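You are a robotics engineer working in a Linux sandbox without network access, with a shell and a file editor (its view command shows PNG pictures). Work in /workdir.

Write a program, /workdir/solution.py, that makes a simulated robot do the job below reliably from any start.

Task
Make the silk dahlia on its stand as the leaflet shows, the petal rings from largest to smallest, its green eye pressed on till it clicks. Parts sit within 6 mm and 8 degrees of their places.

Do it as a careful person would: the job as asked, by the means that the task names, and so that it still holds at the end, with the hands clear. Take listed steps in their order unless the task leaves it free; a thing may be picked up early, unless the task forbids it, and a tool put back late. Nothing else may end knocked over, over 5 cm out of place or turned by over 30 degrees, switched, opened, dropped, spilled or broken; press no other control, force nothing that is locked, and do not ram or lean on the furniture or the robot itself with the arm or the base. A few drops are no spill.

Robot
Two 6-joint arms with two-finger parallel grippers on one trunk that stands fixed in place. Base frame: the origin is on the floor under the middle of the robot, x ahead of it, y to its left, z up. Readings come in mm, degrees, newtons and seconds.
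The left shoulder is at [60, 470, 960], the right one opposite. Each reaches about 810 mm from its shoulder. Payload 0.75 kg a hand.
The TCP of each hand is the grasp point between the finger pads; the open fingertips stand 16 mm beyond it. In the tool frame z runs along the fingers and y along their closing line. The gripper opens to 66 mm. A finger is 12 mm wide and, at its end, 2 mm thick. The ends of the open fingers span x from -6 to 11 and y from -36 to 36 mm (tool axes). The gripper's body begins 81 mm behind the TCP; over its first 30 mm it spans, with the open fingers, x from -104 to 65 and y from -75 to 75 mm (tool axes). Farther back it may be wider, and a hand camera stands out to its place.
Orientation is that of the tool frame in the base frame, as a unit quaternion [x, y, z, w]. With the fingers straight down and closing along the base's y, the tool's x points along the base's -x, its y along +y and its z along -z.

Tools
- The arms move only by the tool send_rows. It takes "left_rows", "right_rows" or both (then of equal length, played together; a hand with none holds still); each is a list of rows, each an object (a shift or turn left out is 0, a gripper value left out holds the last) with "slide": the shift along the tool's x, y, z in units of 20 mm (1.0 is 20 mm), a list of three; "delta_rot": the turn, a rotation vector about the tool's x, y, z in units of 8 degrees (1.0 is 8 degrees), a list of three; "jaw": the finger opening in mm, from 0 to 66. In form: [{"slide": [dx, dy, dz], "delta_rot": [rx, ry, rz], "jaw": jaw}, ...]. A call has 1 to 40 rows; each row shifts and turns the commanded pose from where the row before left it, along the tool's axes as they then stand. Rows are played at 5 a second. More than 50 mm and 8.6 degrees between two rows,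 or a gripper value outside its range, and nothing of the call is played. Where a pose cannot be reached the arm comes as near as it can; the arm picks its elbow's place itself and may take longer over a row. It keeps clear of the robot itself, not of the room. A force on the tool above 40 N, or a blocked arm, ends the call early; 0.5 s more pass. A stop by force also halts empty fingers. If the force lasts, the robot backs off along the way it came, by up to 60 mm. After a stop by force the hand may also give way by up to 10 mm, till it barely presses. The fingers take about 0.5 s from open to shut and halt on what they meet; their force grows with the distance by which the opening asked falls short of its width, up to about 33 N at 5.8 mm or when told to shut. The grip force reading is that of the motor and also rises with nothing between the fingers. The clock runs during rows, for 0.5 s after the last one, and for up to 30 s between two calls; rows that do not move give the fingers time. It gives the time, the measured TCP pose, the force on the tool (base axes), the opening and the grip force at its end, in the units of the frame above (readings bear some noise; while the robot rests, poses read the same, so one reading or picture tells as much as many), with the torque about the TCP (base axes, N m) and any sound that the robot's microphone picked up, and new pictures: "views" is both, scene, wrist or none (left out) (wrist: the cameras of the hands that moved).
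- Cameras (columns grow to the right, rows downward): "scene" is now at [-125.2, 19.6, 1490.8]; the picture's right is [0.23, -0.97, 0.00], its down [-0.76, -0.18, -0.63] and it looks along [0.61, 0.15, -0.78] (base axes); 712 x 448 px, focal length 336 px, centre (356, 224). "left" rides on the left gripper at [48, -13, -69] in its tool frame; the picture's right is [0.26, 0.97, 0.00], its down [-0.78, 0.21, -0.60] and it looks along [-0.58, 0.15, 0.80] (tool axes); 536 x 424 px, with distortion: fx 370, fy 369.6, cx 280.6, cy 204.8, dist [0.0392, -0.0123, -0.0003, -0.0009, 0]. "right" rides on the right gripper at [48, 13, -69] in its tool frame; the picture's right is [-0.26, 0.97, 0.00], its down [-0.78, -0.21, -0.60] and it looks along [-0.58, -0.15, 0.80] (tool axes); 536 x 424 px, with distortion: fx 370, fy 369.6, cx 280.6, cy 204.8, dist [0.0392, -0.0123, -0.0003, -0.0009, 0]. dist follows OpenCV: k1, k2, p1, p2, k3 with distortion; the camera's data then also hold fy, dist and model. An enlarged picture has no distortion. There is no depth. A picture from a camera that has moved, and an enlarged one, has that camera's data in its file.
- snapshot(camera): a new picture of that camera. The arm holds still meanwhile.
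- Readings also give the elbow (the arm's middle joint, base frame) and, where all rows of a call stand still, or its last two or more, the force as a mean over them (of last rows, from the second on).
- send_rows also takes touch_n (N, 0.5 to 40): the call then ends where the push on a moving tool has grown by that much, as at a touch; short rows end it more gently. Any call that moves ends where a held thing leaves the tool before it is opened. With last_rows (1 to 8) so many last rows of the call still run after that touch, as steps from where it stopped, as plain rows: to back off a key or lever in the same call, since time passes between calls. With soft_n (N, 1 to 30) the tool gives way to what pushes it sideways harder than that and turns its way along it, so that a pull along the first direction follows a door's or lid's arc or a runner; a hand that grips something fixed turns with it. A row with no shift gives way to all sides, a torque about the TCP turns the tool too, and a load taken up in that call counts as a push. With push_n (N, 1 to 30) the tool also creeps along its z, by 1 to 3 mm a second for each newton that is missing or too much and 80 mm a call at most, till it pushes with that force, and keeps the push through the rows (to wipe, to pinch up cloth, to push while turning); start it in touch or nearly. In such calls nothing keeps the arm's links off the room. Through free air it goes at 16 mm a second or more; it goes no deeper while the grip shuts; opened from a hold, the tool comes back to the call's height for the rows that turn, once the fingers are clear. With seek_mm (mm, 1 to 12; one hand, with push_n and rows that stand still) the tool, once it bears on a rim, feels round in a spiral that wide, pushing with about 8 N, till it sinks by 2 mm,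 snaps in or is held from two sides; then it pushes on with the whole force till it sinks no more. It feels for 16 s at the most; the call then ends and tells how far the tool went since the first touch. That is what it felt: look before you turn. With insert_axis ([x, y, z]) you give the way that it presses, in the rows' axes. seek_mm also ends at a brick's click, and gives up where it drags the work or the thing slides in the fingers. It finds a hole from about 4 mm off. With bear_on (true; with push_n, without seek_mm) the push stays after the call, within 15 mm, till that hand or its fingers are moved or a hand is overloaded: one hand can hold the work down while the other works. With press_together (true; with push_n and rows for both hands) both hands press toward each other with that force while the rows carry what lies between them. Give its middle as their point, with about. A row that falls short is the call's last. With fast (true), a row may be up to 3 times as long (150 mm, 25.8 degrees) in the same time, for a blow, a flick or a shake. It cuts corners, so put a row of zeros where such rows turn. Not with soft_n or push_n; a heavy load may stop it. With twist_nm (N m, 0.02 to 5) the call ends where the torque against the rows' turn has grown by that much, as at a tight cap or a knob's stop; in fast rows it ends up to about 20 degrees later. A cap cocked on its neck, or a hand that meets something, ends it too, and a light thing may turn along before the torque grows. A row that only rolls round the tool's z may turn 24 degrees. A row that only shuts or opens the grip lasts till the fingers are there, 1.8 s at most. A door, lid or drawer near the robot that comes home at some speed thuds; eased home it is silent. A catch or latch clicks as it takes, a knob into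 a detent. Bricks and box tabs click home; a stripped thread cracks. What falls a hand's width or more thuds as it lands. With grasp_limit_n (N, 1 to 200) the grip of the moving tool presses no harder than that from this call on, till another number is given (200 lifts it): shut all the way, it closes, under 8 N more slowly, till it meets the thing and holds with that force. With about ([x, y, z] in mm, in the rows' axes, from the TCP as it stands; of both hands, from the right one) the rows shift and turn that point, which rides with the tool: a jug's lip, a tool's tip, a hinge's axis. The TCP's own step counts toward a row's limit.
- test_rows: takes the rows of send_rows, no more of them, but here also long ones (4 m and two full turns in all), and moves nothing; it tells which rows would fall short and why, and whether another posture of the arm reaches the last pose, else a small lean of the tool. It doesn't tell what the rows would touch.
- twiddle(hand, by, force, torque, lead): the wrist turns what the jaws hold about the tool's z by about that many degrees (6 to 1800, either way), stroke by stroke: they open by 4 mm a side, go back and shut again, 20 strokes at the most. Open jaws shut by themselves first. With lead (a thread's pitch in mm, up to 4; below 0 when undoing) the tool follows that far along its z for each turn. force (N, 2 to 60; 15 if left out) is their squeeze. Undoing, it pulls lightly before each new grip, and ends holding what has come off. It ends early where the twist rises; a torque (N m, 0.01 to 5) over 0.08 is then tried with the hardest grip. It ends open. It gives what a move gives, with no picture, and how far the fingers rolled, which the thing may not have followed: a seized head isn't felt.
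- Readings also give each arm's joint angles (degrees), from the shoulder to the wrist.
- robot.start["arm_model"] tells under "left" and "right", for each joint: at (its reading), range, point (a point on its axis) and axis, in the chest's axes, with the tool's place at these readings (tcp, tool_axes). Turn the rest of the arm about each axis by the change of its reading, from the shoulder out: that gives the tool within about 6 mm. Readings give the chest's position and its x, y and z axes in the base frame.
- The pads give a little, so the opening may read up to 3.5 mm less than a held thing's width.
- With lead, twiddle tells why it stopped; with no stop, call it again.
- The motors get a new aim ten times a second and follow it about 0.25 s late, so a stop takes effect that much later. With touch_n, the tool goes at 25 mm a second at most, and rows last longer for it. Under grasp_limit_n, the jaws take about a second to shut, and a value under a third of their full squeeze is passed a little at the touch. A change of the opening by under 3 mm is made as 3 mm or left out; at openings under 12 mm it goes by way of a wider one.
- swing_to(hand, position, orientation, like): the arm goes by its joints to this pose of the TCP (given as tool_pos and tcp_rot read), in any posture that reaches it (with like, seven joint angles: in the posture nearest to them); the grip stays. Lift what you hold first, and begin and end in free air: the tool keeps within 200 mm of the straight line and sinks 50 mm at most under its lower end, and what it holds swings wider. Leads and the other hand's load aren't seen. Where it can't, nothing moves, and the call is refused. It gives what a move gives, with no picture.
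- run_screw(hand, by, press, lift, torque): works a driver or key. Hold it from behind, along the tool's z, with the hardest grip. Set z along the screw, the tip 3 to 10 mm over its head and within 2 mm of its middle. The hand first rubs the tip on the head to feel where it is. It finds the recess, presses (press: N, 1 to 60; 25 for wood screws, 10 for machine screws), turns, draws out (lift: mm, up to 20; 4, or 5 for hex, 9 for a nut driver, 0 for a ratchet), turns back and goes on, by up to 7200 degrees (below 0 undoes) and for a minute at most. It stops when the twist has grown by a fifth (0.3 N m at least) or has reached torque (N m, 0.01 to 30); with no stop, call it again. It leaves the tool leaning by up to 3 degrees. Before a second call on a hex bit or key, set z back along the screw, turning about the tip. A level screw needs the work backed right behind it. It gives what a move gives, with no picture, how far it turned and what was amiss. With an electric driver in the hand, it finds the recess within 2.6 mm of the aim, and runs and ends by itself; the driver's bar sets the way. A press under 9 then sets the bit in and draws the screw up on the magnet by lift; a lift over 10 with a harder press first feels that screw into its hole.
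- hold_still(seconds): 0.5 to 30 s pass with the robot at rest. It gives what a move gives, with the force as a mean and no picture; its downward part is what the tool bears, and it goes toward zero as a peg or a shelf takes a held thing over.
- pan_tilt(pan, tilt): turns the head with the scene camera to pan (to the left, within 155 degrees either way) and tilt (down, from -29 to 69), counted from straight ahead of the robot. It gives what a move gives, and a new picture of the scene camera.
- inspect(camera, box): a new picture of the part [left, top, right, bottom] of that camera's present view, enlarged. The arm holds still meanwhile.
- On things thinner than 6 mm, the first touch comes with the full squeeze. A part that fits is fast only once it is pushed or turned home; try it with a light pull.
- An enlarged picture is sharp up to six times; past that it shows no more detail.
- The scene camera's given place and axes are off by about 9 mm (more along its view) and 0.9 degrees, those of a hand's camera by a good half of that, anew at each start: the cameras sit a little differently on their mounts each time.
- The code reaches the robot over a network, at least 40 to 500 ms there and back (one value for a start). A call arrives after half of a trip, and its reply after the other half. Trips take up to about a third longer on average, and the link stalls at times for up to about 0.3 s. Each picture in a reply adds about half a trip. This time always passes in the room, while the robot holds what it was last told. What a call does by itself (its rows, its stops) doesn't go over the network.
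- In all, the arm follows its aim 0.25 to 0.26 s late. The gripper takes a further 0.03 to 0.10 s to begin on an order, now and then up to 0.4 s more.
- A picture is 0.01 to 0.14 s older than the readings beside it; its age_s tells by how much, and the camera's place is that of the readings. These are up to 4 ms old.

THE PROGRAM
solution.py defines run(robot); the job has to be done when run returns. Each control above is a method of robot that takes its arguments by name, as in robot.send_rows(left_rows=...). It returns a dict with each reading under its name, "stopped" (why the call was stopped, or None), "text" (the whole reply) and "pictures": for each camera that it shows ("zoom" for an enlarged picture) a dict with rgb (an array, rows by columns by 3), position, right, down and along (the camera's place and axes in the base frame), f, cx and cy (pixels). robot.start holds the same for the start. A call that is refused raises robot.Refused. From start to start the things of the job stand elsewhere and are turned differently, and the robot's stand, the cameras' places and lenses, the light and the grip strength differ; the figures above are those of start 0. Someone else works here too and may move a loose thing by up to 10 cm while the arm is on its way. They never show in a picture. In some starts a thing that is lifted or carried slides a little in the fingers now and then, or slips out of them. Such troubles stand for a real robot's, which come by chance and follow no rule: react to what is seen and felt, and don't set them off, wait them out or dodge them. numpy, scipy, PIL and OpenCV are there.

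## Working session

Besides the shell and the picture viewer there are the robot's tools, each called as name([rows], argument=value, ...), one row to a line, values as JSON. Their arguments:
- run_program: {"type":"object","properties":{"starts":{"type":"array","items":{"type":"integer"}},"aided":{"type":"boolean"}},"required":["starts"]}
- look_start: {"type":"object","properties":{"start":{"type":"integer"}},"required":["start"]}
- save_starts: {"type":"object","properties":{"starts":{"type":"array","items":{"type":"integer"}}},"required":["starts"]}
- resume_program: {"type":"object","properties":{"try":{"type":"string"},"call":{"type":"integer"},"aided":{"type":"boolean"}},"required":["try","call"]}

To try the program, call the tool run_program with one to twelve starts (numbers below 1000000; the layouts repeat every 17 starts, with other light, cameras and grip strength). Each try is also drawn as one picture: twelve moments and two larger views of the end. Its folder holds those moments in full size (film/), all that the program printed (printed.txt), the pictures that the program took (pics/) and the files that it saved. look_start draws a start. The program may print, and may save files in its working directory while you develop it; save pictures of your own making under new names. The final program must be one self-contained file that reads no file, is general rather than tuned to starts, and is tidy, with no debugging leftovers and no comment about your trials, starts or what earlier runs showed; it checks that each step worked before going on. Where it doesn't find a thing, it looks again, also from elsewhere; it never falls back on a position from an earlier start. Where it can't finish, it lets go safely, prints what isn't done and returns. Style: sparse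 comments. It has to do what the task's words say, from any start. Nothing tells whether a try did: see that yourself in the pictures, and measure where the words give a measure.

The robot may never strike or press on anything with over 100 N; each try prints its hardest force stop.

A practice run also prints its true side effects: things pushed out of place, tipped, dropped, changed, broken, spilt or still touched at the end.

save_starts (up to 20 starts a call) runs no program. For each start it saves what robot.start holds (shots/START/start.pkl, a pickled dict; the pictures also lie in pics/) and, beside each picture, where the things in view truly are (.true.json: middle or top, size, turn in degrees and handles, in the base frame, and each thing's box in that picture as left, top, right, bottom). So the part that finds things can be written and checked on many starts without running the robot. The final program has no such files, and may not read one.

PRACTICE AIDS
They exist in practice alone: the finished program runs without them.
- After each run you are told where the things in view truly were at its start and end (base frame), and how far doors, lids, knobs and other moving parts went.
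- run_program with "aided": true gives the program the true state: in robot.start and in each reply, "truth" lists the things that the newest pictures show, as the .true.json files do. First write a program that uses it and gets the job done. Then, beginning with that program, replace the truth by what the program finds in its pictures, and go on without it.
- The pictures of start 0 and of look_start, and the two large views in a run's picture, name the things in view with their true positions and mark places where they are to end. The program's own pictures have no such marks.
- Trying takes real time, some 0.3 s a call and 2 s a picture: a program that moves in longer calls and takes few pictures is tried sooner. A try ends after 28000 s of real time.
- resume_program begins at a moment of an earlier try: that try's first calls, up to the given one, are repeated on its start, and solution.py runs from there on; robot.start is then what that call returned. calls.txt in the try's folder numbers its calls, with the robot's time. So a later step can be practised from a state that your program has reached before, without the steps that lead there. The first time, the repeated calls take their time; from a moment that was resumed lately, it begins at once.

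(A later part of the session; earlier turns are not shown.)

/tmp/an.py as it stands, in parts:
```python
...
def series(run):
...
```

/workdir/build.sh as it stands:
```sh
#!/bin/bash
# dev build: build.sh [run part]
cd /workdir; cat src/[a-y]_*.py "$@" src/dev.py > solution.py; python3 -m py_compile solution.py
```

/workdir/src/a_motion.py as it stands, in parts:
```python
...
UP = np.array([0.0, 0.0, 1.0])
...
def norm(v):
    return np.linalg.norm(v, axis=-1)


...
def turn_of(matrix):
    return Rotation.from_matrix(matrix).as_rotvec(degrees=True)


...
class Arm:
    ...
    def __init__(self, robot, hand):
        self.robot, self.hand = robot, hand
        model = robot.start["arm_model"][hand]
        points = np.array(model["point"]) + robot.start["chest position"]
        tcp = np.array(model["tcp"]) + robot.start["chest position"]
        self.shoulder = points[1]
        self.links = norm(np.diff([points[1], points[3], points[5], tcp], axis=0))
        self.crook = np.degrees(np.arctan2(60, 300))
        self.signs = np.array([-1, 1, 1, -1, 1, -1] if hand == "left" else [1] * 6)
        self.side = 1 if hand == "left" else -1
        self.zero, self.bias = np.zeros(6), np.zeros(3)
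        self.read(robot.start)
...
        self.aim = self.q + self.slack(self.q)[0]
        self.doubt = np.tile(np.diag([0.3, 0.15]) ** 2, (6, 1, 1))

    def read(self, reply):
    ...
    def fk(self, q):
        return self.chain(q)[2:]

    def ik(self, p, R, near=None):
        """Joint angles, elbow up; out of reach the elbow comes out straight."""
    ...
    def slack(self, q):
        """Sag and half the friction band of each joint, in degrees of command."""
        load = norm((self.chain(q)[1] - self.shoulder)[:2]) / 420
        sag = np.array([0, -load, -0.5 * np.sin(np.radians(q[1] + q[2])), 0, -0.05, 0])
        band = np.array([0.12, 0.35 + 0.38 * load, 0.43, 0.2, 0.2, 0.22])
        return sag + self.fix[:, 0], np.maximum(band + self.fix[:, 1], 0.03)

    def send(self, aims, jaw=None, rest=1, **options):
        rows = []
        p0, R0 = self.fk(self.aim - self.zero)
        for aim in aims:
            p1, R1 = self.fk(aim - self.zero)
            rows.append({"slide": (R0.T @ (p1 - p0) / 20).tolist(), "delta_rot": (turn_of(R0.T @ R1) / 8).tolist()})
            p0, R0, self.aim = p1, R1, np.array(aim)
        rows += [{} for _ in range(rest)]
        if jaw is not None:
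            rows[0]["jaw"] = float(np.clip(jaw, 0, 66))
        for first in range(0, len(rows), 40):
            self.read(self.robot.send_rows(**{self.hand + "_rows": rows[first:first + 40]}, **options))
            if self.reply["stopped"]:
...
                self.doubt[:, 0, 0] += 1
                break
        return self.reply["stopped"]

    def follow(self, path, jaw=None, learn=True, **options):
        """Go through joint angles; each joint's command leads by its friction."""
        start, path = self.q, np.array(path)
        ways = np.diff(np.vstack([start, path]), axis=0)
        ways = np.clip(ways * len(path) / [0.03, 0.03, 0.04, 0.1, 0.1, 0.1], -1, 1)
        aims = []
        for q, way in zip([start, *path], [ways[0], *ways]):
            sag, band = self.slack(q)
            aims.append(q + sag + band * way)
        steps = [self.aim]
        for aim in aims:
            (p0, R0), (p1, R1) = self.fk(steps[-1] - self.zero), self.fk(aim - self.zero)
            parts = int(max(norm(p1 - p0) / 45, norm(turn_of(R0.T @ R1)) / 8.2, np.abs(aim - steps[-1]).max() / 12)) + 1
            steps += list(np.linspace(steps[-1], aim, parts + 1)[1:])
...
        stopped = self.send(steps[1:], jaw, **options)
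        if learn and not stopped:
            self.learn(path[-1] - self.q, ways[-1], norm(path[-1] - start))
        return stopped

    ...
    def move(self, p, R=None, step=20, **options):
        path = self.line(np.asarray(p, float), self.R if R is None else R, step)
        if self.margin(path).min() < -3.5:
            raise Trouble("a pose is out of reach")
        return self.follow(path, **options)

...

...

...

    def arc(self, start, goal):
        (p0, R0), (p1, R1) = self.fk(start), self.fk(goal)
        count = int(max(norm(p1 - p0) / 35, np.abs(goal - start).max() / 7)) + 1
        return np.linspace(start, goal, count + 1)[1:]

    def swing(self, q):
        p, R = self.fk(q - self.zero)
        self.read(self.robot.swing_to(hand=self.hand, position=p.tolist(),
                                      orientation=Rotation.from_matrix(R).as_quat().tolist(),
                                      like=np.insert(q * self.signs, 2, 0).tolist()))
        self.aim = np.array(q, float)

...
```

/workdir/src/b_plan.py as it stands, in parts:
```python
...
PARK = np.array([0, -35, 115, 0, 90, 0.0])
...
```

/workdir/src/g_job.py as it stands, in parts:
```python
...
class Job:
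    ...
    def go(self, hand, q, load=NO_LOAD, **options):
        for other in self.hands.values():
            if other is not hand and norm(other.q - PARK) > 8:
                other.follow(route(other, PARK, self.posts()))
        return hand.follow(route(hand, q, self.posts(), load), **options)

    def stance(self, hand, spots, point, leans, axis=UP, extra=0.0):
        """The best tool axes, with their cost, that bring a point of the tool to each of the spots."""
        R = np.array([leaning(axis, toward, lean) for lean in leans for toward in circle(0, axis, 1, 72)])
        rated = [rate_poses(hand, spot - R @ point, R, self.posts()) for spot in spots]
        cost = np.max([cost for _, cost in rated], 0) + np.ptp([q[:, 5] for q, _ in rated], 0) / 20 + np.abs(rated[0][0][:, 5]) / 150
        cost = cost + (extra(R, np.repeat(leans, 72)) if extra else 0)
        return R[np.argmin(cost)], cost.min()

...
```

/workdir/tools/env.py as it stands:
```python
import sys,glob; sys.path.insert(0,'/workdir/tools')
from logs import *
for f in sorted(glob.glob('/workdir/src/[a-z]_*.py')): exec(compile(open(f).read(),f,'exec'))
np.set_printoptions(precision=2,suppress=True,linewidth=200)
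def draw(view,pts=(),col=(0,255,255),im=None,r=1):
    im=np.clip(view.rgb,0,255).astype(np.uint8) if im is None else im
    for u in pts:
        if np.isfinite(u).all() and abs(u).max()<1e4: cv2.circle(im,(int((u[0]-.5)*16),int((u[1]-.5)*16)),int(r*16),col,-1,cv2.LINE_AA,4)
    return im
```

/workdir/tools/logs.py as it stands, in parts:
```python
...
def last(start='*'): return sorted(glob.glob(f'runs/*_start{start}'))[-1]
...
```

View /tmp/m.png

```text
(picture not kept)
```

```bash
cd /workdir
python3 - <<'E'
p='src/a_motion.py'; s=open(p).read()
s=s.replace('''    def arc(self, start, goal):''','''    def nudge(self, goal, point, **options):
        """Shift a point of the tool a little with three joints, while friction holds the others."""
        p, R = self.fk(self.q + 0.01 * np.eye(6))
        levers = (p + R @ point - self.at(point)) / 0.01
        joints = max(([1, 3, 4], [2, 3, 4]), key=lambda joints: abs(np.linalg.det(levers[joints])) / joints[0] ** 2)
        step = np.zeros(6)
        step[joints] = np.linalg.solve(levers[joints].T, goal - self.at(point))
        step *= np.abs(step) * norm(levers) > 0.2
        way = np.where(step == 0, self.way, np.sign(step))
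        start = self.aim + 0.8 * self.slack(self.q)[1] * (way - self.way)
        self.way = way
        return self.send(np.linspace(start, start + step, int(norm(goal - self.at(point)) / 4) + 2)[1:], **options)

    def at(self, point):
        return self.p + self.R @ point

    def arc(self, start, goal):''')
s=s.replace("        stopped = self.send(steps[1:], jaw, **options)\n","        self.way = ways[-1]\n        stopped = self.send(steps[1:], jaw, **options)\n")
s=s.replace("        self.fix = np.zeros((6, 2))\n","        self.fix, self.way = np.zeros((6, 2)), np.zeros(6)\n")
s=s.replace("                self.aim = self.q\n","                self.aim, self.way = self.q, np.zeros(6)\n")
open(p,'w').write(s)
E
cat > /tmp/exp6.py <<'E'


def run(robot):
    job = Job(robot); job.posts = lambda: []
    for a in job.hands.values(): a.swing(PARK)
    rng = np.random.default_rng(1)
    out = []
    for k in range(36):
        a = job.hands['right' if k < 18 else 'left']
        if k == 18: job.go(job.hands['right'], PARK)
        place = k % 2
        spot = np.array([rng.uniform(400, 520), rng.uniform(-40, 40), 940]) if place else np.array([rng.uniform(300, 600), a.side * rng.uniform(140, 480), 810])
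        point = a.tip
        R, cost = job.stance(a, [spot, spot + UP * 30], point, [30, 36, 42])
        if np.isinf(cost): continue
        job.go(a, a.ik(spot + UP * 30 - R @ point, R))
        a.move(spot + UP * 12 - R @ point, R, 8)
        E = [a.at(point) - spot - UP * 12]
        for h in (7, 4.5, 3, 3):
            a.nudge(spot + UP * h, point); E.append(a.at(point) - spot - UP * h)
        a.nudge(spot - UP * 5, point); E.append(a.at(point) - spot + UP * 5)
        E = np.array(E); out.append((place, E, norm(turn_of(a.R @ R.T))))
    for place in (0, 1):
        E = np.array([e for p, e, _ in out if p == place]); L = norm(E[..., :2])
        print('place' if place else 'pick', len(E), 'rot', np.array([r for p, _, r in out if p == place]))
        print(' lat rms', np.sqrt((L ** 2).mean(0)), 'max', L.max(0))
        print(' z mean', E[..., 2].mean(0), 'sd', E[..., 2].std(0), 'min', E[..., 2].min(0), 'max', E[..., 2].max(0))
E
./build.sh /tmp/exp6.py
```

```text
(no output)
```

run_program(starts=[11], aided=true)

```text
start 11: the program ran to its end; ended at 505 s after 260 calls; force stops 3, the hardest at 40 N; side effects: none; picture: runs/028_start11/film.png
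truly, at the start (base frame, mm): flower stand middle [474.0, 111.0, 760.0], turned 25.0 degrees; dahlia stem middle [555.0, -268.0, 837.0], turned -87.0 degrees; dahlia leaf collar middle [510.0, -153.0, 757.0], turned -87.0 degrees; dahlia leaf collar middle [592.0, -116.0, 757.0], turned -81.0 degrees; dahlia calyx middle [449.0, -154.0, 754.0], turned -98.0 degrees; petal ring middle [602.0, 438.0, 754.0], turned 14.0 degrees; petal ring middle [392.0, 307.0, 758.0], turned 163.0 degrees; petal ring middle [443.0, 448.0, 760.0], turned 51.0 degrees; petal ring middle [538.0, 287.0, 761.0], turned 74.0 degrees; petal ring middle [316.0, -93.0, 762.0], turned 150.0 degrees; petal ring middle [364.0, -217.0, 760.0], turned 142.0 degrees; stamen crown middle [507.0, -266.0, 755.0], turned -44.0 degrees; flower eye middle [592.0, -307.0, 755.0], turned -112.0 degrees; dahlia trimmings board middle [464.0, -195.0, 757.0], turned -87.0 degrees; dahlia parts board middle [464.0, 335.0, 747.0], turned -96.0 degrees
truly, at the end (base frame, mm): flower stand middle [474.0, 111.0, 760.0], turned 25.0 degrees; dahlia stem middle [584.0, -201.0, 837.0], turned -91.0 degrees; dahlia leaf collar middle [538.0, -107.0, 759.0], turned -79.0 degrees; dahlia leaf collar middle [651.0, -77.0, 749.0], turned -80.0 degrees; dahlia calyx middle [487.0, -150.0, 754.0], turned -116.0 degrees; petal ring middle [602.0, 438.0, 754.0], turned 14.0 degrees; petal ring middle [392.0, 307.0, 758.0], turned 163.0 degrees; petal ring middle [443.0, 448.0, 760.0], turned 51.0 degrees; petal ring middle [538.0, 287.0, 761.0], turned 74.0 degrees; petal ring middle [335.0, -86.0, 762.0], turned 170.0 degrees; petal ring middle [397.0, -184.0, 760.0], turned -175.0 degrees; stamen crown middle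 [544.0, -213.0, 755.0], turned -36.0 degrees; dahlia trimmings board middle [489.0, -144.0, 757.0], turned -78.0 degrees; dahlia leaflet middle [777.0, 100.0, 873.0], turned -92.0 degrees; dahlia parts board middle [464.0, 335.0, 747.0], turned -96.0 degrees
pick 18 rot [ 0.27  0.4   0.79  0.16  0.64 13.35  0.6   0.44  0.62  0.61  0.19  0.78  0.51  0.3   0.85  1.07  1.09  0.78]
 lat rms [3.26 3.03 3.02 4.33 3.12 3.83] max [11.58 11.72 11.23 17.82 12.5  15.58]
 z mean [1.57 1.56 1.74 1.62 1.   3.16] sd [5.41 7.09 8.1  8.37 7.24 8.03] min [-3.2  -3.01 -1.8  -2.4  -3.23 -2.19] max [22.36 30.15 34.95 35.96 30.39 35.59]
place 18 rot [1.74 0.89 1.59 1.61 1.11 1.37 0.95 1.56 0.73 0.54 0.7  1.41 0.77 1.75 1.29 1.28 0.91 0.89]
 lat rms [1.5  1.15 0.95 1.18 1.16 1.22] max [3.57 2.05 1.48 2.23 2.4  2.42]
 z mean [-0.33  1.28  0.34 -0.91 -0.79  2.61] sd [2.27 2.61 2.13 2.2  1.8  2.17] min [-4.9  -4.61 -5.09 -5.18 -3.97 -2.93] max [3.26 6.53 3.98 3.37 1.81 5.89]
END calls 260 cpu 2
```

```bash
cd /workdir; python3 - <<'E'
exec(open('/tmp/an.py').read().split("if __name__")[0])
A,rec=series(last(11))['left']
for r in rec[7:50]:
    print(r['n'],'%2d'%(len(r['aims'])-1),'daim',r['aims'][-1]-r['aims'][0],'dq',r['q']-r['q0'], 'q' , np.round(r['q']).astype(int) if len(r['aims'])>9 else '')
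E
```

```text
141 22 daim [ -14.57   11.4   -62.06  -20.97  -12.92 -133.23] dq [ -14.36   11.75  -61.38  -20.92  -12.36 -133.08] q [ -45   47   37  -21   76 -134]
142  4 daim [-0.08 -2.32  4.93 -0.51 -3.85  2.1 ] dq [ 0.02 -0.78  4.88 -0.47 -4.19  2.16] q 
143  2 daim [ 0.    1.65 -0.   -0.55 -0.29 -0.  ] dq [-0.01  0.03  0.11 -0.39 -0.47  0.09] q 
144  3 daim [ 0.    0.53  0.   -0.16  0.31  0.  ] dq [-0.05  0.22  0.06 -0.21 -0.07 -0.12] q 
145  3 daim [ 0.    0.41 -0.    0.53  0.07 -0.  ] dq [-0.01  0.71 -0.03  0.04  0.25 -0.1 ] q 
146  2 daim [ 0.   -1.56  0.    0.19 -0.39  0.  ] dq [ 0.03 -0.11  0.2   0.48 -0.07 -0.01] q 
147  3 daim [ 0.    1.74  0.   -0.75 -0.32 -0.  ] dq [-0.03  0.12 -0.08 -0.29 -0.5   0.13] q 
148 21 daim [ 39.72  -0.03  19.54  22.87  31.   131.43] dq [ 39.52   0.45  18.37  21.91  31.03 131.15] q [ -5  48  60   0 102   0]
149  5 daim [ 0.01  1.28  1.25  0.08 -2.53 -0.08] dq [-0.03  0.85  1.71  0.11 -2.78 -0.03] q 
150  3 daim [ 0.    0.73 -0.    0.14 -0.2   0.  ] dq [ 0.04  0.84 -0.15  0.32  0.12  0.01] q 
151  2 daim [ 0.    0.25  0.   -0.6  -0.39  0.  ] dq [-0.03  0.39  0.05 -0.24 -0.3   0.01] q 
152  2 daim [ 0.   -0.    0.    0.   -0.26  0.  ] dq [ 0.    0.2  -0.07 -0.1  -0.39  0.01] q 
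153  2 daim [ 0.   -1.41 -0.    0.48  0.35  0.  ] dq [ 0.   -0.02  0.05  0.23  0.56  0.1 ] q 
154  3 daim [ 0.    1.96 -0.   -0.46 -1.27  0.  ] dq [-0.01  0.29  0.13 -0.11 -1.23 -0.12] q 
155 40 daim [-52.21  -4.51 -26.36  22.79 -20.97 131.67] dq [-52.02  -2.76 -26.06  22.16 -20.74 131.6 ] q [-57  47  36  22  77 131]
156  1 daim [0. 0. 0. 0. 0. 0.] dq [ 0.   -0.06 -0.08  0.08 -0.11  0.12] q 
157  5 daim [ 0.16 -0.8   5.24  0.42 -3.98 -1.94] dq [-0.03 -0.71  5.05  0.55 -4.11 -1.65] q 
158  2 daim [ 0.    1.62  0.    0.12 -0.18  0.  ] dq [ 0.05 -0.08  0.82  0.22 -0.87 -0.07] q 
159  2 daim [ 0.    0.21 -0.   -0.52  0.    0.  ] dq [-0.02  0.08 -0.15 -0.57  0.32  0.14] q 
160  2 daim [ 0.    0.34  0.    0.77 -0.22  0.  ] dq [ 0.06  0.25  0.14  0.37 -0.3  -0.25] q 
161  2 daim [ 0.    0.   -0.   -0.48 -0.06  0.  ] dq [-0.03  0.13  0.    0.09 -0.02 -0.07] q 
162  3 daim [ 0.    0.62  0.   -0.12 -0.1   0.  ] dq [ 0.03  0.5  -0.16 -0.08 -0.29  0.04] q 
163 24 daim [ 28.77   3.16  13.24   3.61  18.52 -71.69] dq [ 28.84   3.47  12.13   3.03  18.89 -71.27] q [-28  51  54  26  91  58]
164  5 daim [-0.32  1.42  1.05  0.13 -2.27 -1.09] dq [-0.26  1.4   0.93  0.22 -2.14 -1.49] q 
165  3 daim [ 0.    0.65 -0.    0.23  0.    0.  ] dq [-0.09  0.6   0.61  0.5  -0.43  0.03] q 
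166  2 daim [ 0.    0.    0.   -0.   -0.35  0.  ] dq [ 0.01  0.26 -0.16 -0.06  0.15  0.03] q 
167  2 daim [ 0.    0.    0.    0.   -0.46 -0.  ] dq [ 0.01  0.12 -0.14 -0.01 -0.58 -0.04] q 
168  2 daim [ 0.   -1.36  0.    0.    0.43  0.  ] dq [ 0.04 -0.   -0.07 -0.16  0.31  0.16] q 
169  3 daim [ 0.    2.12  0.    0.   -0.78  0.  ] dq [-0.03  0.34  0.49  0.03 -0.91 -0.1 ] q 
170 27 daim [  -9.49   -7.94  -19.57  -55.1    -0.05 -166.17] dq [  -9.35   -6.39  -18.89  -54.47    0.04 -166.29] q [ -38   47   36  -28   87 -109]
171  4 daim [-0.04 -0.52  4.43 -0.3  -3.36  2.35] dq [-0.02 -0.54  3.94 -0.39 -3.48  2.41] q 
172  3 daim [ 0.    1.75  0.   -0.09  0.28  0.  ] dq [-0.02  0.3  -0.27 -0.08  0.64 -0.43] q 
173  3 daim [ 0.    0.53  0.    0.44 -0.48  0.  ] dq [-0.03  0.68 -0.12  0.31 -0.58  0.32] q 
174  2 daim [ 0.    0.05  0.   -0.55  0.47  0.  ] dq [-0.01  0.04  0.07 -0.38  0.27  0.06] q 
175  2 daim [ 0.   -1.33 -0.    0.61  0.   -0.  ] dq [ 0.03 -0.02  0.    0.34 -0.09 -0.07] q 
176  3 daim [ 0.    2.08  0.   -0.58 -0.    0.  ] dq [-0.06  0.47  0.24 -0.28 -0.04 -0.02] q 
177 18 daim [ 28.1  -18.77  58.2   29.09   9.31 107.07] dq [ 27.89 -17.81  58.04  28.51   8.98 107.33] q [-10  30  98   0  93   0]
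178  5 daim [ 0.12  3.82  0.43 -0.15 -2.59 -0.39] dq [-0.03  2.78  0.04  0.08 -1.9  -0.51] q 
179  3 daim [ 0.    0.75  0.    0.3  -0.39  0.  ] dq [ 0.13  0.67  0.02  0.03 -0.43  0.01] q 
180  2 daim [ 0.    0.39  0.    0.   -0.31  0.  ] dq [ 0.09  0.24  0.11  0.11 -0.5   0.16] q 
181  2 daim [ 0.    0.24  0.   -0.64 -0.15  0.  ] dq [ 0.    0.35  0.01 -0.41 -0.13 -0.07] q 
182  2 daim [-0.   -1.13  0.    0.54 -0.    0.  ] dq [ 0.02  0.13 -0.02  0.36  0.02 -0.  ] q 
183  3 daim [ 0.    1.85 -0.   -0.63 -1.03  0.  ] dq [ 0.01  0.79  0.05 -0.14 -1.08  0.19] q 
```

```bash
cd /workdir && ls && wc -l src/*.py && cat build.sh && cat src/a_motion.py src/b_plan.py
```

```text
__pycache__
build.sh
lib0.py
pics
runs
shots
solution.py
src
start0
tools
  253 src/a_motion.py
   84 src/b_plan.py
  140 src/c_view.py
  155 src/d_find.py
   31 src/dev.py
  123 src/e_hand.py
  309 src/g_job.py
 1095 total
#!/bin/bash
# dev build: build.sh [run part]
cd /workdir; cat src/[a-y]_*.py "$@" src/dev.py > solution.py; python3 -m py_compile solution.py
import cv2
import numpy as np
from scipy import ndimage
from scipy.optimize import least_squares
from scipy.spatial.transform import Rotation

UP = np.array([0.0, 0.0, 1.0])
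HANDS = ("left", "right")


class Trouble(Exception):
    """A step did not work."""


def unit(v):
    v = np.asarray(v, float)
    return v / np.linalg.norm(v, axis=-1, keepdims=True)


def norm(v):
    return np.linalg.norm(v, axis=-1)


def turn(vector):
    return Rotation.from_rotvec(vector, degrees=True).as_matrix()


def turn_of(matrix):
    return Rotation.from_matrix(matrix).as_rotvec(degrees=True)


def angle(a, b):
    return np.degrees(np.arccos(np.clip(np.sum(unit(a) * unit(b), -1), -1, 1)))


def turn_onto(a, b):
    axis = np.cross(a, b)
    return turn(unit(axis) * angle(a, b)) if norm(axis) > 1e-9 else np.eye(3)


def heading(degrees):
    a = np.radians(degrees)
    return np.stack([np.cos(a), np.sin(a), np.zeros_like(a)], -1)


def across(v, axis):
    return v - np.sum(v * axis, -1, keepdims=True) * axis


def cross_axes(axis):
    u = unit(np.cross(axis, [0, 1, 0] if abs(axis[1]) < 0.9 else [1, 0, 0]))
    return u, np.cross(axis, u)


def leaning(axis, toward, lean):
    """Tool axes with the fingers leaning off -axis and the hand camera on top."""
    toward = unit(across(toward, axis))
    c, s = np.cos(np.radians(lean)), np.sin(np.radians(lean))
    x, z = toward * c + axis * s, toward * s - axis * c
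    return np.stack([x, np.cross(z, x), z], -1)


class Arm:
    """Kinematics, and moves that allow for the sag and friction of the joints."""

    LOW = np.array([-170, -100, 16, -168, -100, -170.0])
    HIGH = np.array([170, 67, 170, 168, 120, 170.0])

    def __init__(self, robot, hand):
        self.robot, self.hand = robot, hand
        model = robot.start["arm_model"][hand]
        points = np.array(model["point"]) + robot.start["chest position"]
        tcp = np.array(model["tcp"]) + robot.start["chest position"]
        self.shoulder = points[1]
        self.links = norm(np.diff([points[1], points[3], points[5], tcp], axis=0))
        self.crook = np.degrees(np.arctan2(60, 300))
        self.signs = np.array([-1, 1, 1, -1, 1, -1] if hand == "left" else [1] * 6)
        self.side = 1 if hand == "left" else -1
        self.zero, self.bias = np.zeros(6), np.zeros(3)
        self.read(robot.start)
        self.fix, self.way = np.zeros((6, 2)), np.zeros(6)
        self.aim = self.q + self.slack(self.q)[0]
        self.doubt = np.tile(np.diag([0.3, 0.15]) ** 2, (6, 1, 1))

    def read(self, reply):
        name = self.hand + "_"
        self.reply = reply
        self.width = reply[name + "gripper_width"]
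        self.force = np.array(reply[name + "contact_force"], float)
        self.motors = np.array(reply[name + "joint angles"])[[0, 1, 3, 4, 5, 6]] * self.signs
        self.told = np.array(reply[name + "tool_pos"], float), Rotation.from_quat(reply[name + "tcp_rot"]).as_matrix()
        self.locate(self.told[0] + self.bias, self.told[1])

    def locate(self, p, R):
        """The true pose from one that the motors give."""
        self.motors = self.ik(p, R, self.motors)
        self.q = self.motors + self.zero
        self.p, self.R = self.fk(self.q)

    def shift_zero(self, zero):
        self.aim, self.zero = self.aim + zero - self.zero, zero
        self.locate(*self.fk(self.motors))

    def chain(self, q):
        """Elbow, wrist, TCP and tool axes."""
        q = np.asarray(q, float)
        out = heading(q[..., 0])
        upper, fore = np.radians(q[..., 1:2] + self.crook), np.radians(q[..., 1:2] + q[..., 2:3])
        elbow = self.shoulder + self.links[0] * (out * np.sin(upper) + UP * np.cos(upper))
        wrist = elbow + self.links[1] * (out * np.sin(fore) + UP * np.cos(fore))
        R = self.forearm(q[..., 0], q[..., 1] + q[..., 2])
        R = R @ Rotation.from_euler("ZYZ", q[..., 3:], degrees=True).as_matrix()
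        return elbow, wrist, wrist + self.links[2] * R[..., 2], R

    @staticmethod
    def forearm(waist, slope):
        return Rotation.from_euler("ZY", np.stack([waist, slope], -1), degrees=True).as_matrix()

    def fk(self, q):
        return self.chain(q)[2:]

    def ik(self, p, R, near=None):
        """Joint angles, elbow up; out of reach the elbow comes out straight."""
        a, b, c = self.links
        w = p - c * R[..., 2] - self.shoulder
        far = np.minimum(norm(w), a + b - 1e-6)
        waist = np.degrees(np.arctan2(w[..., 1], w[..., 0]))
        slope = np.degrees(np.arctan2(norm(w[..., :2]), w[..., 2]))
        upper = slope - np.degrees(np.arccos(np.clip((a * a + far * far - b * b) / (2 * a * far), -1, 1)))
        fore = slope + np.degrees(np.arccos(np.clip((b * b + far * far - a * a) / (2 * b * far), -1, 1)))
        M = np.swapaxes(self.forearm(waist, fore), -1, -2) @ R
        wrist = np.degrees([np.arctan2(M[..., 1, 2], M[..., 0, 2]), np.arccos(np.clip(M[..., 2, 2], -1, 1)),
                            np.arctan2(M[..., 2, 1], -M[..., 2, 0])])
        q = np.stack([waist, upper - self.crook, fore - upper + self.crook, *wrist], -1)
        if near is None:
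            return q
        both = np.array([q, q * [1, 1, 1, 1, -1, 1] + [0, 0, 0, 180, 0, 180]])
        both = near + (both - near + 180) % 360 - 180
        return both[np.argmin(norm(both - near))]

    def margin(self, q):
        return np.minimum(q - self.zero - self.LOW, self.HIGH - q + self.zero).min(-1)

    def slack(self, q):
        """Sag and half the friction band of each joint, in degrees of command."""
        load = norm((self.chain(q)[1] - self.shoulder)[:2]) / 420
        sag = np.array([0, -load, -0.5 * np.sin(np.radians(q[1] + q[2])), 0, -0.05, 0])
        band = np.array([0.12, 0.35 + 0.38 * load, 0.43, 0.2, 0.2, 0.22])
        return sag + self.fix[:, 0], np.maximum(band + self.fix[:, 1], 0.03)

    def send(self, aims, jaw=None, rest=1, **options):
        rows = []
        p0, R0 = self.fk(self.aim - self.zero)
        for aim in aims:
            p1, R1 = self.fk(aim - self.zero)
            rows.append({"slide": (R0.T @ (p1 - p0) / 20).tolist(), "delta_rot": (turn_of(R0.T @ R1) / 8).tolist()})
            p0, R0, self.aim = p1, R1, np.array(aim)
        rows += [{} for _ in range(rest)]
        if jaw is not None:
            rows[0]["jaw"] = float(np.clip(jaw, 0, 66))
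        for first in range(0, len(rows), 40):
            self.read(self.robot.send_rows(**{self.hand + "_rows": rows[first:first + 40]}, **options))
            if self.reply["stopped"]:
                self.aim, self.way = self.q, np.zeros(6)
                self.doubt[:, 0, 0] += 1
                break
        return self.reply["stopped"]

    def follow(self, path, jaw=None, learn=True, **options):
        """Go through joint angles; each joint's command leads by its friction."""
        start, path = self.q, np.array(path)
        ways = np.diff(np.vstack([start, path]), axis=0)
        ways = np.clip(ways * len(path) / [0.03, 0.03, 0.04, 0.1, 0.1, 0.1], -1, 1)
        aims = []
        for q, way in zip([start, *path], [ways[0], *ways]):
            sag, band = self.slack(q)
            aims.append(q + sag + band * way)
        steps = [self.aim]
        for aim in aims:
            (p0, R0), (p1, R1) = self.fk(steps[-1] - self.zero), self.fk(aim - self.zero)
            parts = int(max(norm(p1 - p0) / 45, norm(turn_of(R0.T @ R1)) / 8.2, np.abs(aim - steps[-1]).max() / 12)) + 1
            steps += list(np.linspace(steps[-1], aim, parts + 1)[1:])
        self.way = ways[-1]
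        stopped = self.send(steps[1:], jaw, **options)
        if learn and not stopped:
            self.learn(path[-1] - self.q, ways[-1], norm(path[-1] - start))
        return stopped

    def learn(self, short, way, travel):
        noise = np.array([0.1, 0.1, 0.18, 0.4, 0.3, 0.4]) ** 2
        for j in range(6):
            self.doubt[j] += np.diag([0.03 ** 2 + min(0.008 * travel, 0.3) ** 2, 0.01 ** 2])
            if abs(way[j]) == 1:
                h = np.array([1, way[j]])
                gain = self.doubt[j] @ h / (h @ self.doubt[j] @ h + noise[j])
                self.fix[j] += gain * np.clip(short[j], -2, 2)
                self.doubt[j] -= np.outer(gain, h @ self.doubt[j])

    def line(self, p, R, step):
        spin = turn_of(R @ self.R.T)
        count = int(max(norm(p - self.p) / step, norm(spin) / 6)) + 1
        path = [self.q]
        for s in np.arange(1, count + 1) / count:
            path.append(self.ik(self.p + (p - self.p) * s, turn(spin * s) @ self.R, path[-1]))
        return np.array(path[1:])

    def move(self, p, R=None, step=20, **options):
        path = self.line(np.asarray(p, float), self.R if R is None else R, step)
        if self.margin(path).min() < -3.5:
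            raise Trouble("a pose is out of reach")
        return self.follow(path, **options)

    def settle(self, p, R, within, tries=4, point=np.zeros(3), step=10):
        """Bring a point of the tool to where the pose (p, R) has it."""
        goal = p + R @ point
        for _ in range(tries):
            twisted = norm(turn_of(R @ self.R.T)) > 0.9
            if norm(self.p + self.R @ point - goal) < within and not twisted:
                return True
            axes = R if twisted else self.R
            self.move(goal - axes @ point, axes, step)
        return norm(self.p + self.R @ point - goal) < within

    def nudge(self, goal, point, **options):
        """Shift a point of the tool a little with three joints, while friction holds the others."""
        p, R = self.fk(self.q + 0.01 * np.eye(6))
        levers = (p + R @ point - self.at(point)) / 0.01
        joints = max(([1, 3, 4], [2, 3, 4]), key=lambda joints: abs(np.linalg.det(levers[joints])) / joints[0] ** 2)
        step = np.zeros(6)
        step[joints] = np.linalg.solve(levers[joints].T, goal - self.at(point))
        step *= np.abs(step) * norm(levers) > 0.2
        way = np.where(step == 0, self.way, np.sign(step))
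        start = self.aim + 0.8 * self.slack(self.q)[1] * (way - self.way)
        self.way = way
        return self.send(np.linspace(start, start + step, int(norm(goal - self.at(point)) / 4) + 2)[1:], **options)

    def at(self, point):
        return self.p + self.R @ point

    def arc(self, start, goal):
        (p0, R0), (p1, R1) = self.fk(start), self.fk(goal)
        count = int(max(norm(p1 - p0) / 35, np.abs(goal - start).max() / 7)) + 1
        return np.linspace(start, goal, count + 1)[1:]

    def swing(self, q):
        p, R = self.fk(q - self.zero)
        self.read(self.robot.swing_to(hand=self.hand, position=p.tolist(),
                                      orientation=Rotation.from_matrix(R).as_quat().tolist(),
                                      like=np.insert(q * self.signs, 2, 0).tolist()))
        self.aim = np.array(q, float)

    def grip(self, jaw, **options):
        return self.send([], jaw, rest=2, **options)


TABLE = 740.0
PARK = np.array([0, -35, 115, 0, 90, 0.0])
# The hand as balls in tool axes: x, y, z, radius.
HAND_BALLS = np.array(
    [(0, s * y, z, r) for s in (-1, 1) for y, z, r in ((20, -25, 19), (24, -52, 28), (28, -90, 28), (58, -90, 26))]
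    + [(52, 0, -76, 27), (-84, 12, -112, 26), (-84, -12, -112, 26), (-50, 0, -115, 24), (0, 0, -92, 30),
       (0, 0, -130, 38), (0, 0, -165, 38), (0, 0, -200, 42)], float)
NO_LOAD = np.array([[0, 0, 8, 8.0]])


def gap_to(points, posts):
    """Distance from points to upright posts (x, y, radius, top); below zero inside."""
    gap = np.full(points.shape[:-1], np.inf)
    for x, y, radius, top in posts:
        aside, above = norm(points[..., :2] - [x, y]) - radius, points[..., 2] - top
        gap = np.minimum(gap, np.hypot(np.maximum(aside, 0), np.maximum(above, 0)) + np.minimum(np.maximum(aside, above), 0))
    return gap


def body(arm, q, load=np.zeros((0, 4))):
    """Centres and radii of the balls that make up the forearm, the hand and its load."""
    elbow, wrist, tcp, R = arm.chain(np.atleast_2d(q))
    balls = np.vstack([HAND_BALLS, load])
    hand = tcp[:, None] + np.einsum("nij,kj->nki", R, balls[:, :3])
    links = wrist[:, None] + (elbow - wrist)[:, None] * np.linspace(0.15, 1, 6)[:, None]
    return np.concatenate([hand, links], 1), np.r_[balls[:, 3], [38] * 6]


def shadow(arm, q):
    """An arm as posts for the other one to keep off."""
    points, radii = body(arm, q, NO_LOAD)
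    return [(x, y, radius + 10, z + radius + 10) for (x, y, z), radius in zip(points[0], radii)]


def clearance(arm, q, posts, load=np.zeros((0, 4))):
    """Least gap between the arm with its load and the table, the robot's platform or the posts."""
    points, radii = body(arm, q, load)
    gap = np.minimum(points[..., 2] - TABLE - 8, gap_to(points, [*posts, (*arm.shoulder[:2], 75, 1000)]))
    gap = np.minimum(gap, np.hypot(np.maximum(points[..., 0] - 180, 0), np.maximum(points[..., 2] - 836, 0)))
    return (gap - radii).min(1)


def rate_poses(arm, p, R, posts):
    """Joint angles and a cost for each pose; the cost is infinite where it can't be used."""
    q = arm.ik(p, R)
    gap, margin = clearance(arm, q, posts), arm.margin(q)
    cost = (np.maximum(25 - gap, 0) / 8) ** 2 + (np.maximum(14 - margin, 0) / 5) ** 2
    cost += (np.maximum(32 - q[:, 4], 0) / 7) ** 2 + (q[:, 3] / 70) ** 2
    return q, np.where((gap > 3) & (margin > 0) & (q[:, 4] > 12), cost, np.inf)


def route(arm, goal, posts, load=NO_LOAD):
    """A path of joint angles to the goal that keeps off the posts."""
    def lifted(q, height):
        p, R = arm.fk(q)
        path = [q]
        for z in np.arange(p[2] + 30, height + 30, 30):
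            for pull in (0, 15, 30, 60):
                spot = np.r_[p[:2], min(z, height)] - heading(q[0]) * pull
                step = arm.ik(spot, R, path[-1])
                if arm.margin(step) > 0:
                    p = spot
                    path.append(step)
                    break
        return path

    ends = arm.fk(np.array([arm.q, goal]))[0]
    tight = clearance(arm, [arm.q, goal], posts, load)
    best = None
    for height in (0, 830, 880, 930, 970, 1000, 1030, 1060, 1100, 1150):
        rise, fall = lifted(arm.q, height), lifted(goal, height)[::-1]
        path = np.array([*rise[1:], *arm.arc(rise[-1], fall[0]), *fall[1:]])
        dense = np.linspace(np.vstack([arm.q, path[:-1]]), path, 4)[1:].reshape(-1, 6)
        tcp = arm.fk(dense)[0]
        away = norm(tcp[:, None, :2] - ends[:, :2])
        spare = clearance(arm, dense, posts, load) - np.minimum((tight + 0.5 * away).min(1) - 4, 25)
        spare = min(spare.min(), (tcp[:, 2] - np.minimum((ends[:, 2] + away).min(1) - 5, 825)).min())
        if best is None or spare > best[0] + 1:
            best = spare, path
        if spare >= 0:
            break
    return best[1]
```

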